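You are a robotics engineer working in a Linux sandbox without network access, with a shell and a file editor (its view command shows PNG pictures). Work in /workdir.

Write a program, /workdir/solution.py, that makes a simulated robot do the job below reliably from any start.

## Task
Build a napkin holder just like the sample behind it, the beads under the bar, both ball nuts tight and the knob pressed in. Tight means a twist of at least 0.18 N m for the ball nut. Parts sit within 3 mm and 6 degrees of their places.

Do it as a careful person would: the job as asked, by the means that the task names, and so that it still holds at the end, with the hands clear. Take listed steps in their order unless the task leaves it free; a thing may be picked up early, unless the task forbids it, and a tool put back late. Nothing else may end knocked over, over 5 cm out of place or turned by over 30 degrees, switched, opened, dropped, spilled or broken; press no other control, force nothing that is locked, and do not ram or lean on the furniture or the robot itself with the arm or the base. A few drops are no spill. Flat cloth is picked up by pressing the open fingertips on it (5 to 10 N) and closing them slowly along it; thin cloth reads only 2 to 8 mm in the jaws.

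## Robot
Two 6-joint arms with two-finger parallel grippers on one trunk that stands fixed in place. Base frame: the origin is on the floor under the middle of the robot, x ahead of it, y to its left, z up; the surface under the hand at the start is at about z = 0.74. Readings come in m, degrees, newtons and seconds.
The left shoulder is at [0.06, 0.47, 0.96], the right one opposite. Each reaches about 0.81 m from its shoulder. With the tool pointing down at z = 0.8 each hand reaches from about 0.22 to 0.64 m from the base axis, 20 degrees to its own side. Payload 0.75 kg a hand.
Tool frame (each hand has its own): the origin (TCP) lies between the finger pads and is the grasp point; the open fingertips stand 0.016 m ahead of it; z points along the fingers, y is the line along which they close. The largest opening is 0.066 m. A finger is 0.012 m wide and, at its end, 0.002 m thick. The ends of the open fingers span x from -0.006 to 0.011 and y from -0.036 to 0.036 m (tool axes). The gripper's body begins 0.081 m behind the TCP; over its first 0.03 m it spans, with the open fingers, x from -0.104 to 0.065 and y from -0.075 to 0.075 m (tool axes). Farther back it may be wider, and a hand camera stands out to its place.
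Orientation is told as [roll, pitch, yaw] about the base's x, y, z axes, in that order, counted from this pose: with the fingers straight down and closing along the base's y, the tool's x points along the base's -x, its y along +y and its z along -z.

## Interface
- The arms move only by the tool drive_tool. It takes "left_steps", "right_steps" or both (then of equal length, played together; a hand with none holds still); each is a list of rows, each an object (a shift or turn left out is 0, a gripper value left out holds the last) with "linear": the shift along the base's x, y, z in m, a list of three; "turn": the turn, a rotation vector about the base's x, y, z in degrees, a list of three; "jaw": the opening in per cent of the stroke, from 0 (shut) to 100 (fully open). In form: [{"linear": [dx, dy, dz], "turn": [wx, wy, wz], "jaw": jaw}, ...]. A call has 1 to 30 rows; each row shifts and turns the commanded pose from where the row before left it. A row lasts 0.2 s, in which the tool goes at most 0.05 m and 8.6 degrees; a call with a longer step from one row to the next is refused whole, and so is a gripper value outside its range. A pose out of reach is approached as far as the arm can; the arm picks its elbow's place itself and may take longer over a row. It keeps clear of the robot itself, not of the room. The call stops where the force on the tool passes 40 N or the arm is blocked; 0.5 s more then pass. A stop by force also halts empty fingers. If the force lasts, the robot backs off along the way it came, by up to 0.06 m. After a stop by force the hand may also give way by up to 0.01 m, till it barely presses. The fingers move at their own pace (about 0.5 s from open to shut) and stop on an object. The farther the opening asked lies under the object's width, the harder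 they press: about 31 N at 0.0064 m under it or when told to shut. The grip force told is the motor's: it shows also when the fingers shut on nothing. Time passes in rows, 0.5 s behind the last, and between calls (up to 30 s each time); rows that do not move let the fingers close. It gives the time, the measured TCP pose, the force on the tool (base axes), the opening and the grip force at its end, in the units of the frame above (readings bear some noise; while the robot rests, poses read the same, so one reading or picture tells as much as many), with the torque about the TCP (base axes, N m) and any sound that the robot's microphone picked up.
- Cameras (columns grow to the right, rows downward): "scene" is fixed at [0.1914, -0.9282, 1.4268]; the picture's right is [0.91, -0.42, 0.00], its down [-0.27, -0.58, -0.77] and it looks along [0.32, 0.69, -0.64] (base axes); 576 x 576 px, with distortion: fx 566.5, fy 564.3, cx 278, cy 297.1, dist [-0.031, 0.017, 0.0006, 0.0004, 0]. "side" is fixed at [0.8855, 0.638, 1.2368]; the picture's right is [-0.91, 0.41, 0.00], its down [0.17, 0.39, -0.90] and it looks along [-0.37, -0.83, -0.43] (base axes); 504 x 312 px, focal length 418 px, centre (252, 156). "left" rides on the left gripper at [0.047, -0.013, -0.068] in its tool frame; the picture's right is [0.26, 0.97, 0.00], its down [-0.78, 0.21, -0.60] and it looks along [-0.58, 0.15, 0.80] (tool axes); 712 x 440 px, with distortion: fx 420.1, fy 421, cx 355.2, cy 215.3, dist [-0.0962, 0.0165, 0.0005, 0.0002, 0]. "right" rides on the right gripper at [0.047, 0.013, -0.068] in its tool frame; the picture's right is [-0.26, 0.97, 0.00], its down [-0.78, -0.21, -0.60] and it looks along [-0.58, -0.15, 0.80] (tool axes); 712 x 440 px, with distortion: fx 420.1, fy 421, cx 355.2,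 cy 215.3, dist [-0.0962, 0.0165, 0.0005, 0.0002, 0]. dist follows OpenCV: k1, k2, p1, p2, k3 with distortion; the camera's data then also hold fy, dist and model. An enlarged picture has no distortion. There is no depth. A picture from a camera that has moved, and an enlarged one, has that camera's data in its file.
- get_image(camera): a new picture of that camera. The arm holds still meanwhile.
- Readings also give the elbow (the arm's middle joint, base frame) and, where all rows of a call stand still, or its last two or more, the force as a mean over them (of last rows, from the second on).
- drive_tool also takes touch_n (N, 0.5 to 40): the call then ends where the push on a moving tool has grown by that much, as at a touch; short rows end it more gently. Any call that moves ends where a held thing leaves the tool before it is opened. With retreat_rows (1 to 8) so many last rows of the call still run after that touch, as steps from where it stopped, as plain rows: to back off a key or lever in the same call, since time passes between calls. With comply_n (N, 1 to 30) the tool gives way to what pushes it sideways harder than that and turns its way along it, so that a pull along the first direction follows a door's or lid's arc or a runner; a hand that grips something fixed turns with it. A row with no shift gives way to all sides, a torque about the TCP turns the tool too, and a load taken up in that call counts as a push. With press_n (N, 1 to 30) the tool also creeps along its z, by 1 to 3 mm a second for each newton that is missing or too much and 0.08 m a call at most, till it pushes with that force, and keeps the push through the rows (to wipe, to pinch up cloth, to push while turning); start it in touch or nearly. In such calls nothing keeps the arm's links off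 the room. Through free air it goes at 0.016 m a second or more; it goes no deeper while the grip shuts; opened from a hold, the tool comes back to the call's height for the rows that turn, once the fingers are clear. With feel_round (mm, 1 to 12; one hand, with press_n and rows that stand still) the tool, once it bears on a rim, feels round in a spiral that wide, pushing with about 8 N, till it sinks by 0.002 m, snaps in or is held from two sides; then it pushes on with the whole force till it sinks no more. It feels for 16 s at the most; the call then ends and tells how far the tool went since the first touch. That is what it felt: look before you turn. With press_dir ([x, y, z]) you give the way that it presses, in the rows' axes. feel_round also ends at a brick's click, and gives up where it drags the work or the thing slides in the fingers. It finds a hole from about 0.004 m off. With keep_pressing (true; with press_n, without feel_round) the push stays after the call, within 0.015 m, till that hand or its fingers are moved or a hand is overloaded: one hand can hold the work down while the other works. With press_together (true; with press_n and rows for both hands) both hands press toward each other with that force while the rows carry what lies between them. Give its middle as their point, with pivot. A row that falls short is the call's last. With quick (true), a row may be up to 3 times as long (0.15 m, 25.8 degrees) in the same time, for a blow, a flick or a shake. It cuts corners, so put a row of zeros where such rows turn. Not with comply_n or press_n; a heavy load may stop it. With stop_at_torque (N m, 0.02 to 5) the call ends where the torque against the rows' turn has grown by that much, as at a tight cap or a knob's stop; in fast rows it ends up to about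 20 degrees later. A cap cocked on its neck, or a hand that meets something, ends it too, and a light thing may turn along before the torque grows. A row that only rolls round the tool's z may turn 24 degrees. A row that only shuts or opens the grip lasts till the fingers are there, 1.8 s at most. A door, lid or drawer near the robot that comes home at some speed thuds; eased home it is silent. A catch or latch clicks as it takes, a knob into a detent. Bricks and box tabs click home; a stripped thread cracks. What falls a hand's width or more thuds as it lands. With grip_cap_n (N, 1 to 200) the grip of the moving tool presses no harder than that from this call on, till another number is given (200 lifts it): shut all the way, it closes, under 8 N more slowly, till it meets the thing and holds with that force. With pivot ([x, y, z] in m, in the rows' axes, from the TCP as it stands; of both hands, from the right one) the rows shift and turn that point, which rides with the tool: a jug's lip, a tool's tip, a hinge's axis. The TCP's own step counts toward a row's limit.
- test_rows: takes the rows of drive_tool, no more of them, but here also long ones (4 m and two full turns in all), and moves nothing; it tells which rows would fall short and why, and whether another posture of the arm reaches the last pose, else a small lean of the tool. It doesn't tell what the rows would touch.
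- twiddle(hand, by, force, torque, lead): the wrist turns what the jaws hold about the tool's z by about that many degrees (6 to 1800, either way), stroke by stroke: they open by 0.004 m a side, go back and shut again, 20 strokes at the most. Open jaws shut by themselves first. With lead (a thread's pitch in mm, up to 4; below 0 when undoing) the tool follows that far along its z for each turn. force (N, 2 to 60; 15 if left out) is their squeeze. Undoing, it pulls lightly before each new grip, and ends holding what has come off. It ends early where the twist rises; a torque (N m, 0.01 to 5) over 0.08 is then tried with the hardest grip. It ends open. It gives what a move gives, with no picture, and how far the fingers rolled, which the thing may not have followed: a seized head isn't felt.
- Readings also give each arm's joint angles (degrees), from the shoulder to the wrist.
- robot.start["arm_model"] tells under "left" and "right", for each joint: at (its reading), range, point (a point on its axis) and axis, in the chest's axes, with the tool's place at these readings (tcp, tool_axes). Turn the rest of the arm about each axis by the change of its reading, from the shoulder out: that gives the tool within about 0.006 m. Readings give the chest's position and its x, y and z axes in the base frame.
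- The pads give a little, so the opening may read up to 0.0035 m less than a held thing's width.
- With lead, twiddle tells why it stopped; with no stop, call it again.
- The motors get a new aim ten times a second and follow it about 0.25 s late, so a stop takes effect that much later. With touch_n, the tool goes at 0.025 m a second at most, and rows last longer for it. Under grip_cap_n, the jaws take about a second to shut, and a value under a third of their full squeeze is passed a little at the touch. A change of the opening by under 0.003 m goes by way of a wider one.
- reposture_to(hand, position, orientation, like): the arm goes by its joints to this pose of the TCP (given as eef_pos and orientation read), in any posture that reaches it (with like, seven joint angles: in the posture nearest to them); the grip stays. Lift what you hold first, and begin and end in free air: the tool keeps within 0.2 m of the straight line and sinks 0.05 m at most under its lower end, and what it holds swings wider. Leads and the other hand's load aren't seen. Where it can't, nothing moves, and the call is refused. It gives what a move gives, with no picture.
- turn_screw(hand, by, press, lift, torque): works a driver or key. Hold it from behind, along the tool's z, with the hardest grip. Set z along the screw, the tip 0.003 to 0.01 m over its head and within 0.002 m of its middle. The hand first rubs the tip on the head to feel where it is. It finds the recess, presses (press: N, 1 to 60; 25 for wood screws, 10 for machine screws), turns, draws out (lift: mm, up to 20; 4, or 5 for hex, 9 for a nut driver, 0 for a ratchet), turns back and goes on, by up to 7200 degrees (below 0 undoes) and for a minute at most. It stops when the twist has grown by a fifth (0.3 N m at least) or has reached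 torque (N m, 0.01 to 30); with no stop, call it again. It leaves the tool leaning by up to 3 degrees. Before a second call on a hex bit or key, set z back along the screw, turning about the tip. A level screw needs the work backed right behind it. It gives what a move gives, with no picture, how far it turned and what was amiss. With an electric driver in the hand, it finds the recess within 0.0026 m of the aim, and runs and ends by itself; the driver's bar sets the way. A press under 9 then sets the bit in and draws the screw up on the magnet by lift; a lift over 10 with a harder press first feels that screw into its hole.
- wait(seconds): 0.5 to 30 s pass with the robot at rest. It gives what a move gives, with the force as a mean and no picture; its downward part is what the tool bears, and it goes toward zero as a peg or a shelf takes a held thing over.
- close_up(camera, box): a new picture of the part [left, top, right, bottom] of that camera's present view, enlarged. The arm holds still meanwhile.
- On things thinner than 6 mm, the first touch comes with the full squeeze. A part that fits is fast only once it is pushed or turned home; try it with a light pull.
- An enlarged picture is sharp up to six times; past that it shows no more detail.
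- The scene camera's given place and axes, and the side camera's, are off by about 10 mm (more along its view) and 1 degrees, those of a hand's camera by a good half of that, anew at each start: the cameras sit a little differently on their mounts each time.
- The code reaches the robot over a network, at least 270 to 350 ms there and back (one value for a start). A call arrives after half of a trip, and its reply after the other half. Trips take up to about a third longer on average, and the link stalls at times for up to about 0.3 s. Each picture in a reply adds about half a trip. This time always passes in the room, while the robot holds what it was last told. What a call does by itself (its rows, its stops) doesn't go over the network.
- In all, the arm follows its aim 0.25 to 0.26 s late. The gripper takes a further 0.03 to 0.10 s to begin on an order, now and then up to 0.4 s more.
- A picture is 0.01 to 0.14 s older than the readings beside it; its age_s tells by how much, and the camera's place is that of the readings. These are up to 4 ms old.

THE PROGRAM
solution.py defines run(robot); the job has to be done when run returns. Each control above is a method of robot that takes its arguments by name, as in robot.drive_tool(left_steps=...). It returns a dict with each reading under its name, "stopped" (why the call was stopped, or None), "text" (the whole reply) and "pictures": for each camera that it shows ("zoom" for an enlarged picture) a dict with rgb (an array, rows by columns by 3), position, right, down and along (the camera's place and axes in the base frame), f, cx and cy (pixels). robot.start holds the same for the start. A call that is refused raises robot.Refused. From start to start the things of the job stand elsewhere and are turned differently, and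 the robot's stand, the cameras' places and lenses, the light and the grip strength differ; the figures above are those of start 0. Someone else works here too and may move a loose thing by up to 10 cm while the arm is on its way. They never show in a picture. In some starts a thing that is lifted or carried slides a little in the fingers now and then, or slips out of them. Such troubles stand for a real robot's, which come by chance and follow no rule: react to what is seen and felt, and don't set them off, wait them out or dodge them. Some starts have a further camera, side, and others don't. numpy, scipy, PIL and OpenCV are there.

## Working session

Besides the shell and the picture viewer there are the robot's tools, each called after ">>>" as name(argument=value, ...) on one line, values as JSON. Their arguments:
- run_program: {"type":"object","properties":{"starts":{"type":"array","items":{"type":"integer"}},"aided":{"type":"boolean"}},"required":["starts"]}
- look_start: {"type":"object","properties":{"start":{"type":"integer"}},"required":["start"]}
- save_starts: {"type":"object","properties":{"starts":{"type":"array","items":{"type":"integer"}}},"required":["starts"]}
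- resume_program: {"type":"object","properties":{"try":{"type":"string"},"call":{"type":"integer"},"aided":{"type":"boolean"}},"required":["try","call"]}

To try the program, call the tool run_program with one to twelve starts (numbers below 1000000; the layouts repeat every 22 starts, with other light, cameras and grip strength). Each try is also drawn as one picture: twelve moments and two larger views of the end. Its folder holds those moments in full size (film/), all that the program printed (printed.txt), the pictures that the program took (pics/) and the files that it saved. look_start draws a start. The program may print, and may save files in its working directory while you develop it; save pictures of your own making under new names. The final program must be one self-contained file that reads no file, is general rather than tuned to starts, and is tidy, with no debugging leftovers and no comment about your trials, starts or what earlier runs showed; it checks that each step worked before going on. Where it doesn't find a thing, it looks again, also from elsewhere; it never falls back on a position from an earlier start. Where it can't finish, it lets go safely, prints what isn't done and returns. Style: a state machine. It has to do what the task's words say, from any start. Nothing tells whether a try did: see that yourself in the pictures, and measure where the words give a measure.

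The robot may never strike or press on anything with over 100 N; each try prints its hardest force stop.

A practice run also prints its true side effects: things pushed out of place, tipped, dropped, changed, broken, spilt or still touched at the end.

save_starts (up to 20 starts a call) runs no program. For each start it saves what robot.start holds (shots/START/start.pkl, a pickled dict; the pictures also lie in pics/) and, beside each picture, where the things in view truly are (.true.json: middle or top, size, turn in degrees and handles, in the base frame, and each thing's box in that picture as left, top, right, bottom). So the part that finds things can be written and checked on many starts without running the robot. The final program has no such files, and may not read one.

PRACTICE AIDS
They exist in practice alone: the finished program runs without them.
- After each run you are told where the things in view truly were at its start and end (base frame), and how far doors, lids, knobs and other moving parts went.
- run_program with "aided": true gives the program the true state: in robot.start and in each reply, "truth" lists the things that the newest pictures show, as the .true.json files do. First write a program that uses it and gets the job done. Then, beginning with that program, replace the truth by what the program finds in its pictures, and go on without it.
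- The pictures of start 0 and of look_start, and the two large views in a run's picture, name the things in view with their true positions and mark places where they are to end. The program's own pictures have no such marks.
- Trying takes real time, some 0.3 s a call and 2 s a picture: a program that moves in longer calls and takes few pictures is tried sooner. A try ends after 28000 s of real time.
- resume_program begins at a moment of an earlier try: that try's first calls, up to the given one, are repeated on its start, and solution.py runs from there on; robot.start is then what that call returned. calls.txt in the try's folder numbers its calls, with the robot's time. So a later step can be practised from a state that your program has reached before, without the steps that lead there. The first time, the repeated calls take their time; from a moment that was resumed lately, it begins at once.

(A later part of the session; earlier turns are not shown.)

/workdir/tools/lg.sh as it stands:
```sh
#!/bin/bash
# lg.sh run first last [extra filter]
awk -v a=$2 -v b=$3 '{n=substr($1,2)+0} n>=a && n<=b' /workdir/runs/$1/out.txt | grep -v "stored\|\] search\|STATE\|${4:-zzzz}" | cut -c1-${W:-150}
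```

```bash
cd /workdir; sed -n 1,48p src/c_shapes.py | grep -v "^$"; for s in 4401 4402 4404 4406 4409 4410 4411 4413 4417 4408; do echo == $s; awk '/MOVE rail/{p=1} /MOVE collar/{p=0} p' runs/029_start$s/out.txt | grep -E "second|sink|MOVE rail|\] in |CHECK" | cut -c1-100; done 2>/dev/null | head -230
```

```text
# ---------------------------------------------------------------- the kit, in mm
TABLE_Z = 0.740
TRAY_Z = TABLE_Z + 16 * MM
BASE_Z = TABLE_Z + 20 * MM
ROD_X, ROD_TOP = 80 * MM, 91.5 * MM
HOLES_Y = vec(-60, -31, 31, 60) * MM
SLOT_Y = -70 * MM
PLINTH_Z = TABLE_Z + 40 * MM
def mm(*values):
    return np.array(values, float) * MM
def slot_shape():
    shape = Shape().box(mm(-40, -7.4, 0), mm(40, 7.4, 11.8), bottom=False)
    for k in (-1, 1):
        shape.line(mm(-35.5, 3.5 * k, 11.8), mm(35.5, 3.5 * k, 11.8), UP, UP, darker=vec(0, -k, 0))
        shape.line(mm(35.5 * k, -3.5, 11.8), mm(35.5 * k, 3.5, 11.8), UP, UP, darker=vec(-k, 0, 0))
    return shape
def base_shape():
    shape = block_shape(98, 78, 20)
    for x in (-ROD_X, ROD_X):
        for y in HOLES_Y:
            shape.circle(vec(x, y, 0), 4 * MM, hole=True)
        shape.round(mm((2.75, 2), (2.75, 90.5), (1.8, 91.5)), (x, 0, 0), 0.002).post(2.9 * MM, 0, ROD_TOP, (x, 0, 0))
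        shape.circle(vec(x, 0, ROD_TOP), 1.8 * MM, n=10)
    return shape
def block_shape(half_x, half_y, height):
    return Shape().box(mm(-half_x, -half_y, -height), mm(half_x, half_y, 0), bottom=False, step=0.004)
def peg_shape():
    return Shape().post(2.5 * MM, 0, 10 * MM)
def spindle_shape():
    half = [(6.45, 13.3), (6.15, 15.3), (5, 19.4), (6.15, 23.4), (6.5, 25.4), (6.5, 30)]
    tenon = [(4, 30), (4, 39), (2.5, 40.5)]
    shape = Shape().round(mm(*[(r, -z) for r, z in half[::-1]], *half))
    shape.round(mm(*tenon)).round(mm(*[(r, -z) for r, z in tenon[::-1]]))
== 4401
[381] MOVE rail right 0.2/0.2 True [ 0.37 -0.45  0.76] [ 0.34 -0.07  0.83]
[394] sink [-0.12  0.17 -3.15] [0.6 0.8 2.3] 0.0
[395] sink [-1.02 -1.17 -6.67] [-0.8 -1.2  1.1] 2.5
[396] second [-1.39 -0.87  5.7 ] [0.3 0.4 0.8]
[397] sink [-1.06 -0.71 -1.75] [0.9 0.8 0.9] 0.0
[398] sink [-2.36 -1.76 -6.23] [ 0.2 -2.2  1.4] 2.5
[398] second [-2.36 -1.76 -1.23] [ 0.2 -2.2  1.4]
[399] sink [-2.4  -1.72 -1.27] [-0.3  0.6  2. ] 2.5
[400] sink [-2.59 -1.99 -3.  ] [-0.4  1.2  2.5] 5.0
[401] sink [-2.9  -2.45 -5.05] [1.  1.4 2.2] 7.5
[402] in [-3.14 -1.91  0.58 -0.46  0.67  0.03] [1.5 2.3 3.3]
[407] CHECK rail -2.1
[407] MOVE rail right 0.3/0.3 True [ 0.6  -0.4   0.75] [ 0.39 -0.22  0.83]
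[426] sink [-0.26  0.21 -1.19] [-0.1  0.   7.1] 0.0
[431] sink [-0.1  -0.1  -1.22] [-1.  -1.2  8.2] 0.0
[440] sink [ 0.44 -0.   -2.89] [0.5 0.5 1.8] 0.0
[441] sink [-0.86 -1.   -5.13] [ 0.5 -0.6  1. ] 2.5
[442] second [-1.   -1.08  5.57] [-0.1  0.3  0.7]
[443] sink [-0.83 -1.04 -3.61] [ 0.1 -1.1  1.6] 0.0
[443] second [-0.83 -1.04  1.39] [ 0.1 -1.1  1.6]
[444] sink [-0.62 -0.92 -3.33] [ 0.4 -0.3  1.4] 0.0
[445] sink [-0.79 -1.02 -5.19] [1.8 0.6 1.4] 2.5
[447] in [-0.62 -0.9  -0.44 -0.27  0.15 -0.28] [ 0.7 -0.1  3.2]
[454] CHECK rail 0.1
== 4402
[540] MOVE rail right 0.1/0.3 True [ 0.45 -0.4   0.76] [ 0.45 -0.08  0.83]
[557] sink [-0.31 -0.32 -2.45] [3.2 3.5 0.7] 0.0
[558] sink [-0.2 -0.6 -5.6] [ 3.3  3.3 -0.1] 2.5
[561] second [-1.8   0.03  5.38] [4.3 1.6 1.3]
[562] sink [-2.06  0.19 -0.32] [2.5 1.6 5. ] 0.0
[563] sink [-2.1   0.15 -0.32] [ 1.6 -0.3  3.9] 2.5
[564] sink [-2.11  0.11 -0.31] [-1.4 -1.8  5.8] 5.0
[565] sink [-1.85 -0.1  -0.34] [2.9 2.8 8.2] 7.5
[566] second [-2.31  0.05 -0.28] [ 0.  -1.7  8.1]
[567] second [-2.04 -0.24  0.01] [ 2.7 -0.1  6.5]
[568] second [-2.29  0.04 -0.05] [3.2 1.5 9.6]
[569] second [-2.39  0.01 -0.31] [ 0.7 -2.1  6.9]
[570] second [-2.65 -0.3  -0.36] [ 1.6  0.3 10.2]
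[571] second [-2.86  0.31 -0.05] [ 0.2 -1.2 10.1]
[572] second [-4.19 -0.36 -0.33] [-0.2 -0.8  9.4]
[573] second [-6.71  0.34 -8.52] [ 0.1 -0.9  1. ]
[573] second [-6.71  0.34 -3.52] [ 0.1 -0.9  1. ]
[575] in [-6.58 -0.02  0.07  0.33  0.76 -0.19] [0.7 1.3 1.3]
[580] CHECK rail 0.6
[580] MOVE rail left 0.6/10.9 False [0.36 0.27 0.75] [0.44 0.08 0.77]
[644] MOVE rail right 0.1/0.1 True [ 0.37 -0.61  0.75] [ 0.43 -0.24  0.83]
[666] sink [ 0.    0.14 -4.1 ] [0.  0.8 2.2] 0.0
[667] second [-0.46 -0.25  4.68] [0.2 0.1 1.1]
[668] sink [-0.24 -0.03 -3.27] [1.1 0.7 1.9] 0.0
[669] sink [-0.82 -0.36 -5.21] [0.4 0.1 1.5] 2.5
[669] second [-0.82 -0.36 -0.21] [0.4 0.1 1.5]
[670] sink [-1.42 -0.68 -1.28] [1.  0.2 1.7] 2.5
[671] sink [-1.53 -0.8  -1.89] [1.7 0.  1.7] 5.0
[672] sink [-1.41 -0.67 -3.1 ] [3.7 1.  2.7] 7.5
[674] in [-1.73 -1.    0.73 -0.21  0.2  -0.3 ] [-0.2 -0.2  8.2]
[679] CHECK rail 1.0
== 4404
[373] MOVE rail right 0.0/0.0 True [ 0.35 -0.63  0.75] [ 0.37 -0.13  0.83]
[389] sink [-0.17  0.55 -3.71] [0.  0.  1.5] 0.0
[392] second [-1.07 -0.78  4.95] [ 1.8 -0.1  1.9]
[393] sink [-1.   -0.93  0.42] [0.6 0.  8.9] 0.0
[394] second [-2.87 -0.9  -5.17] [1.1 0.4 3.2]
[394] second [-2.87 -0.9  -0.17] [1.1 0.4 3.2]
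[395] sink [-2.91 -0.9  -0.21] [ 0.4 -1.2  2.8] 2.5
[396] sink [-3.12 -1.21 -0.48] [1.3 0.5 3.9] 5.0
[397] sink [-2.84 -1.22 -0.65] [0.3 0.7 4.1] 7.5
[398] second [-3.23 -1.52 -1.89] [1.5 1.  5. ]
[399] sink [-3.36 -1.57 -2.66] [0.3 0.7 4.7] 2.5
[400] sink [-3.36 -1.57 -2.7 ] [2.8 2.5 5.1] 5.0
[401] sink [-4.37 -2.29 -4.72] [0.4 0.7 5.2] 7.5
[403] in [-4.47 -1.59  4.36 -0.71  0.68 -0.06] [-1.2 -2.6 18.8]
[408] CHECK rail 4.3
[410] CHECK rail 4.3
[430] CHECK rail -0.3
[430] MOVE rail right 0.1/0.1 True [ 0.47 -0.42  0.76] [ 0.43 -0.27  0.83]
[445] sink [ 0.11  0.08 -3.72] [ 1.3 -0.2  1.6] 0.0
[446] second [-0.18  0.    5.13] [-0.1  0.2  1.4]
[447] sink [ 0.31  0.26 -0.12] [-0.8 -1.2 10.2] 0.0
[448] second [ 0.76  0.49 -0.4 ] [-0.8 -0.8  8.9]
[449] second [ 1.22  0.38 -0.4 ] [ 0.4 -1.4 11.3]
[450] second [ 1.41  0.7  -0.37] [ 0.8 -1.  10.9]
[451] second [ 1.81  0.61 -0.37] [ 0.  -0.5  8.6]
[452] second [ 1.54  0.58 -0.36] [-1.5 -0.9  7.5]
[453] second [ 1.11  0.15 -0.66] [ 0.1 -0.1 10.8]
[454] second [-0.73 -0.99 -4.85] [ 0.3 -3.   1.4]
[454] second [-0.73 -0.99  0.15] [ 0.3 -3.   1.4]
[455] sink [-0.36 -0.86 -0.37] [ 1.1 -1.9  2.9] 2.5
[456] sink [-1.16 -1.2  -1.29] [ 1.1 -1.3  1.1] 5.0
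[457] sink [-1.34 -1.29 -2.25] [ 2.6 -0.6  2.1] 7.5
[458] second [-3.39 -2.   -3.94] [ 1.1 -0.6  1.3]
[459] in [-3.43 -2.02  0.52 -0.29  0.62 -0.26] [ 1.  -0.5  1.2]
[466] CHECK rail 0.0
== 4406
[488] MOVE rail right 0.3/0.4 True [ 0.34 -0.39  0.76] [0.35 0.01 0.83]
[506] sink [-0.01  1.2  -4.62] [1.7 2.  1.2] 0.0
[509] second [-0.04 -0.01  5.8 ] [-0.2  0.4  0.6]
[510] sink [-0.37 -0.05 -2.06] [0.4 1.1 1.5] 0.0
[511] sink [-1.01 -0.46 -5.66] [0.2 3.1 2.5] 2.5
[511] second [-1.01 -0.46 -0.66] [0.2 3.1 2.5]
[512] sink [-3.56 -2.47 -5.34] [-1.6 -4.1  0.9] 2.5
[516] in [-2.68 -0.76  1.5  -0.94  0.12  0.42] [-1.2 -0.6  6.4]
[521] CHECK rail 0.7
[521] MOVE rail right 0.4/0.4 True [ 0.55 -0.35  0.75] [ 0.38 -0.15  0.83]
[553] MOVE rail right 0.5/0.5 True [ 0.55 -0.35  0.75] [ 0.38 -0.15  0.83]
[569] sink [-1.8   0.29 -3.76] [1.5 0.3 2.1] 0.0
[570] second [-1.45  0.82  5.  ] [1.4 1.1 1.2]
[571] sink [-1.13  1.19  2.6 ] [-1.2 -3.2 11.9] 0.0
[572] second [-0.97  1.34  2.35] [-1.  -3.7 12.8]
[573] second [-1.98  0.83 -4.39] [ 0.5 -0.9  1.5]
[573] second [-1.98  0.83  0.61] [ 0.5 -0.9  1.5]
[574] sink [-1.87  0.95  0.49] [2.  1.  1.9] 2.5
[575] sink [-2.18  0.3  -0.91] [ 0.9 -0.7  0.6] 5.0
[576] sink [-2.38 -0.02 -2.51] [2.9 1.  1.7] 7.5
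[577] second [-5.33 -1.06 -5.8 ] [1.6 0.7 0.1]
[581] in [-4.06 -1.08  1.4  -0.25  0.78 -0.24] [ 0.8 -1.4 11.6]
[586] CHECK rail 0.5
== 4409
[474] MOVE rail right 0.0/0.1 True [ 0.49 -0.42  0.76] [ 0.51 -0.16  0.83]
[492] sink [ 0.24 -0.65 -2.13] [0.6 0.3 2.3] 0.0
[493] sink [-0.59 -1.14 -5.21] [0.5 0.7 1.7] 2.5
[494] second [-1.04 -1.45  5.67] [0.  1.1 1.2]
[495] sink [-0.7  -1.3  -3.29] [0.7 0.3 1.7] 0.0
[496] sink [-3.04 -1.9  -7.01] [-2.4 -1.   1.2] 2.5
[496] second [-3.04 -1.9  -2.01] [-2.4 -1.   1.2]
[497] sink [-3.06 -1.94 -3.86] [ 0.9 -0.2  1.1] 2.5
[501] in [-3.27 -2.43  1.29 -0.73  0.57  0.03] [-3.4 -2.1  6.4]
[506] CHECK rail -0.3
[506] MOVE rail right 0.1/0.1 True [ 0.54 -0.51  0.76] [ 0.4  -0.05  0.83]
[519] sink [ 0.14  0.63 -1.58] [0.5 1.  0.5] 0.0
[520] sink [-0.64 -1.47 -7.08] [-2.3 -3.6  0.1] 2.5
[521] second [-0.63 -1.45  5.5 ] [-0.7 -1.8  1.6]
[522] sink [-0.26  0.29 -1.97] [0.  0.9 1.2] 0.0
[523] sink [-1.01 -1.01 -6.46] [ 0.3 -0.3  1.3] 2.5
[523] second [-1.01 -1.01 -1.46] [ 0.3 -0.3  1.3]
[524] sink [-1.86 -0.98 -2.39] [-0.3 -1.9  0.5] 2.5
[525] sink [-3.28 -2.17 -5.14] [-1.9 -2.7  1.2] 5.0
[529] in [-2.97 -0.74  1.03 -0.57  0.57 -0.2 ] [-0.9 -1.6  7.5]
[534] CHECK rail 1.0
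== 4410
[362] MOVE rail right 0.1/0.3 True [ 0.47 -0.48  0.76] [ 0.47 -0.2   0.83]
[377] sink [-0.09  0.52 -3.5 ] [ 0.1 -0.1  0.8] 0.0
[379] second [-0.79  1.97  5.33] [ 1.1 -0.6  0.9]
[380] sink [ 0.08  2.42 -0.  ] [ 0.8 -1.7  9.6] 0.0
[381] second [ 0.12  2.66 -0.31] [ 1.1 -1.4 10.4]
[382] second [ 0.27  2.44 -0.01] [ 0.1 -1.8  6.8]
[383] second [ 0.3   2.45 -0.01] [ 0.  -2.2  7.4]
[384] second [-1.1   2.31 -5.06] [1.5 1.1 0.4]
[384] second [-1.1   2.31 -0.06] [1.5 1.1 0.4]
[385] sink [-1.25  2.24 -0.47] [2.4 0.3 1.2] 2.5
[386] sink [-1.63  1.66 -1.29] [ 1.1 -0.5  1.7] 5.0
[387] sink [-1.89  1.49 -2.26] [3.2 0.8 2.3] 7.5
[388] second [-4.08  1.83 -5.1 ] [-0.7 -1.3  1. ]
[390] in [-4.07  1.5  -0.4   0.3   0.92  0.03] [1.5 0.1 3.9]
[398] CHECK rail -0.2
[398] MOVE rail right 0.2/0.4 True [ 0.52 -0.53  0.76] [ 0.32 -0.25  0.83]
[419] sink [-0.05  0.42 -3.82] [-0.2  0.6  1. ] 0.0
[420] second [-0.14  0.77  5.07] [ 0.1 -1.3  1.6]
[421] sink [-0.15  0.74 -2.6 ] [0.8 1.1 1.3] 0.0
[422] sink [-1.44  0.06 -4.22] [1.2 0.7 1.8] 2.5
[422] second [-1.44  0.06  0.78] [1.2 0.7 1.8]
[423] sink [-1.57 -0.12 -0.11] [1.2 0.4 1.9] 2.5
[424] sink [-1.57 -0.12 -0.19] [1.6 0.1 2.2] 5.0
[425] sink [-2.57 -1.28 -2.16] [0.2 0.7 1.2] 7.5
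[426] second [-4.06 -1.97 -4.17] [1.9 0.9 1.9]
[428] in [-3.81 -1.91  0.09 -0.55  0.82  0.38] [0.8 0.2 1.4]
[433] CHECK rail 0.4
== 4411
[551] MOVE rail right 0.1/0.1 True [ 0.45 -0.35  0.76] [ 0.51 -0.15  0.83]
[570] sink [ 0.84  0.18 -2.36] [1.1 0.  0.3] 0.0
[571] sink [-0.03 -0.34 -5.7 ] [1.8 0.4 1.8] 2.5
[573] second [-1.03 -0.09  4.  ] [-1.2 -1.6  0.8]
[574] sink [-0.63  0.   -2.41] [2.  0.9 1.5] 0.0
[575] sink [-0.64 -0.13 -4.49] [3.7 1.1 2.3] 2.5
[575] second [-0.64 -0.13  0.51] [3.7 1.1 2.3]
[576] sink [-1.12  0.21 -0.18] [2.8 0.9 2.3] 2.5
[577] sink [-3.3  -2.56 -5.62] [ 0.  -0.4  0.5] 5.0
[581] in [-2.78 -1.04  0.81 -0.6   0.69 -0.03] [ 0.2 -0.7  3.7]
[588] CHECK rail -0.4
[588] MOVE rail right 0.1/0.1 True [ 0.53 -0.34  0.76] [ 0.35 -0.11  0.83]
[607] sink [ 0.16  0.09 -0.81] [1.2 0.  1.9] 0.0
[608] sink [-0.17  0.47 -2.89] [1.2 0.5 0.9] 2.5
[609] sink [-0.87  0.06 -3.88] [1.2 0.7 1.7] 5.0
[610] second [-0.71 -0.11  5.17] [1.4 0.9 1.8]
[611] sink [-0.94  0.26  0.17] [ 0.3 -1.2 10.2] 0.0
[612] second [-1.08  0.09  0.17] [-0.1 -1.3  9.4]
[613] second [-2.58 -1.38 -5.79] [0.4 0.3 1.3]
[613] second [-2.58 -1.38 -0.79] [0.4 0.3 1.3]
[614] sink [-2.48 -1.3  -1.96] [1.6 0.8 1.6] 2.5
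[615] sink [-2.85 -1.66 -3.16] [ 1.5 -0.5  2.6] 5.0
[616] sink [-3.15 -2.1  -4.27] [3.3 2.3 2.1] 7.5
[617] in [-3.21 -2.3   0.6  -0.32  0.18  0.26] [2.7 1.4 2.4]
[622] CHECK rail -0.1
== 4413
[604] MOVE rail right 0.0/0.2 True [ 0.43 -0.46  0.76] [ 0.5  -0.13  0.83]
[620] sink [ 0.11  0.42 -4.05] [0.9 0.5 1.9] 0.0
[621] second [-0.14  0.17  4.19] [1.1 0.4 1.7]
[622] sink [-0.45 -0.11 -3.55] [2.9 1.9 2.1] 0.0
[622] second [-0.45 -0.11  1.45] [2.9 1.9 2.1]
[623] sink [-0.28  0.05 -3.42] [1.5 0.3 1.7] 0.0
[624] sink [-1.8  -1.57 -6.79] [-2.8 -2.6  1.3] 2.5
[626] in [-1.68 -1.44 -0.18 -0.16  0.04 -0.02] [-1.7 -2.3  0.3]
[633] CHECK rail -0.3
[633] MOVE rail right 0.1/0.1 True [ 0.47 -0.24  0.76] [ 0.34 -0.08  0.83]
[651] sink [ 0.1  -0.5  -1.56] [0.3 1.3 0.6] 0.0
[652] sink [-1.77 -1.32 -5.57] [-0.9 -1.2  1.2] 2.5
[654] second [-1.69 -1.3   5.12] [ 0.4 -0.3  0.9]
[655] sink [-1.12 -0.51 -2.74] [0.5 0.7 1.7] 0.0
[656] sink [-1.28 -0.71 -5.06] [0.2 0.3 1.5] 2.5
[656] second [-1.28 -0.71 -0.06] [0.2 0.3 1.5]
[657] sink [-1.95 -1.75 -2.28] [0.  0.5 0.5] 2.5
[658] sink [-1.95 -1.75 -2.4 ] [1.9 2.6 2.9] 5.0
[659] sink [-2.52 -2.48 -4.16] [1.9 1.7 2.2] 7.5
[660] in [-2.73 -2.79  0.5  -0.44  0.41 -0.21] [2.8 1.9 2.7]
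[665] CHECK rail 0.2
== 4417
[572] MOVE rail right 0.0/0.2 True [ 0.42 -0.38  0.76] [ 0.49 -0.12  0.83]
[585] sink [ 0.5   0.22 -3.97] [1.  0.4 1.2] 0.0
[586] second [-0.11 -0.28  5.21] [0.6 0.8 1.8]
[587] sink [-0.7  -0.77 -3.26] [2.  0.2 1.2] 0.0
[588] sink [-0.95 -0.98 -6.42] [ 0.7 -0.1  1.7] 2.5
[588] second [-0.95 -0.98 -1.42] [ 0.7 -0.1  1.7]
[589] sink [-1.31 -1.28 -3.5 ] [-0.5 -0.1  0.9] 2.5
[591] in [-1.01 -1.16  0.54 -0.12  0.   -0.  ] [1.9 1.2 6.7]
[598] CHECK rail -0.5
[598] MOVE rail right 0.1/0.1 True [ 0.33 -0.22  0.75] [ 0.33 -0.09  0.83]
[610] sink [ 0.24 -0.24 -2.94] [0.3 1.7 1.7] 0.0
[611] sink [-0.57 -1.21 -6.17] [1.4 0.7 1. ] 2.5
[613] second [-0.31 -0.93  4.44] [0.3 0.  1.5]
[614] sink [-0.6  -1.36 -3.39] [0.4 1.  1.7] 0.0
```

```bash
cd /workdir; W=170 tools/lg.sh 029_start4400 808 860 "second" | head -60; sed -n 815,832p runs/029_start4400/calls.txt | cut -c1-200
```

```text
[809] look right base 0.91/360/2
[809] hold rail [(0.91, 181)] [ 0.14  0.13 -0.08  0.02  0.2  -0.08]
[811] look right base 0.94/314/1
[811] hold rail [(0.92, 178)] [ 1.19  0.28 -1.52 -0.45  0.21  0.18]
[815]   settle 4 [-0.02 -0.52 -0.4 ] [ 0.12 -0.1   0.08]
[816] sink [-0.07  0.01 -4.15] [-0.9 -0.1  2.3] 0.0
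[818] sink [ 0.01 -0.15  1.39] [-2.5 -3.8 14.3] 0.0
[828] TROUBLE the rail does not go over the spindles
[828] go right [ 0.39 -0.22  1.01] room 27 3 1
[829]   ! right stopped in row 13 (right hand): the held thing left the tool; the commanded pose is now the measured one {'stopped in row 13 (right hand)': 'the held thin
[829] TROUBLE the rail slipped out of the fingers
[829] go right [ 0.26 -0.57  1.05] room 139 1 1
[841] confirm base 0.80/1130 [-2.31  1.66 -1.46 -0.06 -0.24 -0.04]
[841] confirm rack 0.93/347 [ 0.23  1.36 -1.59  0.07  0.05  0.07]
[841] confirm tray 0.99/249 [-0.24  0.37 -0.64 -0.01  0.09  0.03]
[841] go right [ 0.33 -0.18  0.95] room 107 1 1
[843] look right base 0.74/1143/5 tray 0.99/124/0
[843] inspect rail 0.11 0.12/301 [-0.17  0.13  0.88 -0.1  -1.94  0.16]
[843] go right [ 0.26 -0.57  1.05] room 102 1 1
[844] go left [0.48 0.16 0.97] room 194 1 1
[846] look left base 0.74/612/1 rack 0.98/262/1
[846] inspect rail 0.22 0.27/132 [ 0.83 -0.6  -0.62  4.38  2.23 -0.97]
[846] go left [0.26 0.57 1.05] room 195 1 1
[847] go right [ 0.42 -0.16  0.95] room 86 1 1
[849] look right base 0.71/999/3 tray 0.98/89/0
[849] inspect rail 0.07 0.09/188 [-0.11 -0.55  3.    1.44 -0.91 -0.17]
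[849] go right [ 0.45 -0.42  0.95] room 86 1 1
[851] look right tray 1.00/160/1
[851] inspect rail 0.00 0.00/0 [0. 0. 0. 0. 0. 0.]
[851] go right [ 0.25 -0.27  0.95] room 113 1 1
[853] look right base 0.65/692/1 tray 0.97/149/1
[853] inspect rail 0.21 0.21/122 [ 0.    0.61  0.65 -3.49 -0.53  0.2 ]
[853] go right [ 0.43 -0.26  0.95] room 92 1 1
[855] look right base 0.82/546/10 tray 0.99/219/1
[855] inspect rail 0.03 0.04/15 [ 0.14 -0.07  0.85 -0.24  0.4   0.2 ]
[855] MOVE rail right 0.0/0.1 True [ 0.4  -0.24  0.81] [ 0.38 -0.19  0.83]
[855] go right [ 0.41 -0.24  0.86] room 39 1 3
[857] look right base 0.71/652/1
[857] refind rail 0.35 0.38/192 [-5.33 -0.66 -0.15  0.71  1.25  0.01]
[857]   other 0.61 0.62 0.92/82 [  2.44  17.58  10.1   80.79  15.58 -44.32]
[857] MOVE rail right 0.2/7.0 False [ 0.41 -0.22  0.82] [ 0.47 -0.43  0.77]
[857] go right [ 0.42 -0.22  0.87] room 34 3 2
[860] look right base 0.71/494/1
[860] refind rail 0.51 0.66/102 [-1.03  3.64 -0.1  -1.45 -1.36 -2.13]
[860]   other 0.61 0.53 0.54/196 [-20.84  -4.29  17.72 -45.09 -36.5   18.09]
815 1656.4 s drive_tool
816 1658.3 s drive_tool
817 1659.8 s drive_tool
818 1661.4 s drive_tool
819 1665.0 s drive_tool
820 1668.7 s drive_tool
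821 1672.3 s drive_tool
822 1675.9 s drive_tool
823 1679.5 s drive_tool
824 1683.2 s drive_tool
825 1686.7 s drive_tool
826 1690.3 s drive_tool
827 1694.0 s drive_tool
828 1697.6 s drive_tool
829 1700.9 s drive_tool
830 1705.5 s drive_tool
831 1705.9 s get_image
832 1706.4 s close_up
```

```bash
cd /workdir; cat src/dev_log.py | sed -n 1,147p | grep -n "def \|class " ; cat tools/t_st.py; cat tools/t_pl.py; cat exp/empty.py; grep -h -i "snap" runs/029_start44*/out.txt | cut -c1-200 | head -20
```

```text
10:class Recorder:
11:    def __init__(self, robot):
26:    def _dump(self, name, kw, reply):
33:    def note(self, tag, data):
36:    def __getattr__(self, name):
37:        def call(**kw):
56:def log(*a):
62:def note_view(eyes, arm, view):
68:def note_part(part):
73:def record(robot):
79:def log_reply(arm, reply):
85:def note_state(job, state):
91:    def grasp(p):
101:def load_state(job, path):
126:def start_number():
130:def dev_start(job):
136:def truth(*names):
142:def said(reply):
146:def dev_offset(part):
# helpers: job from a snapshot, scene views and hand views of a run
from lib import *
import glob,pickle,types
from lib import _LOG
class Replay0:
    class Refused(Exception): pass
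    def __init__(s,run):
        s.L=load(run); s.start=dict(s.L[0][2]); s.start['pictures']={c:dec(p) for c,p in s.start['pictures'].items()}
def job_at(run,call,state='choose'):
    rb=Replay0(run); job=Job(rb); _LOG.pop('seats',None)
    f=sorted(glob.glob('/workdir/runs/%s/snap_%04d_%s.pkl'%(run,call,state)))[0]
    load_state(job,f); return job
def scene_at(job,call):
    n=0; scene=[]
    for name,kw,r in job.robot.L:
        if name in('note','refused','start'): continue
        n+=1
        if n>call: break
        if r.get('pictures') and kw['camera']=='scene':
            if name=='get_image': scene=[]
            v=View(dec(list(r['pictures'].values())[0])); v.T=job.eyes.scene_camera(job.belief['scene'])@inv(job.eyes.told_scene)@v.T; scene.append(v)
    return scene
def hand_at(job,call):
    n=0; cur=None
    for name,kw,r in job.robot.L:
        if name=='note' and kw=='view' and n==call:
            cur.T=r[1]; cur.blind=cur.covered(finger_solids(r[3]),r[2]); return cur
        if name in('note','refused','start'): continue
        n+=1
        if n==call: cur=View(dec(list(r['pictures'].values())[0]))
def tintmap(f,tint,k=3):
    im=f.rgb[:,:,::-1].copy(); m=im//2; m[f.tinted(tint)]=(0,0,255); m[f.blind]=0
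    return cv2.resize(np.hstack([im,m]),None,fx=k,fy=k,interpolation=cv2.INTER_NEAREST)
from t_st import *
for run in sys.argv[1:]:
    fs=sorted(glob.glob('/workdir/runs/%s/snap_*_choose.pkl'%run))
    job=job_at(run,int(fs[0].split('snap_')[1][:4])); w=job.world; pl=job.planner
    p=pl.pulls(2.0); T=p[-1][1] if p else w.base.T
    print(run,[int(r) for r,_ in p],difference(T,w.base.T)*U6,pl.distances(apply(T,RODS)).ravel(),pl.unhandiness(T[None]))

[687]   ! right None {'heard': 'snap'} [ 4.1  5.6 18.7] w 20.6
[996]   ! right None {'heard': 'snap'} [ 4.6  3.4 20.2] w 20.0
[736]   ! right None {'heard': 'snap'} [ 3.   1.8 20.1] w 20.1
[940]   ! right None {'heard': 'snap'} [ 1.6  2.4 20.3] w 20.2
[758]   ! right None {'heard': 'snap'} [-2.2 -2.1  3.6] w 20.3
[678]   ! right None {'heard': 'snap'} [ 3.9  0.8 18.6] w 20.4
[884]   ! right None {'heard': 'snap'} [ 0.7 -0.3  1.9] w 20.3
[972]   ! right None {'heard': 'snap'} [0.9 0.  3.3] w 20.6
[892]   ! right None {'heard': 'snap'} [ 5.3  3.8 18.2] w 20.4
```

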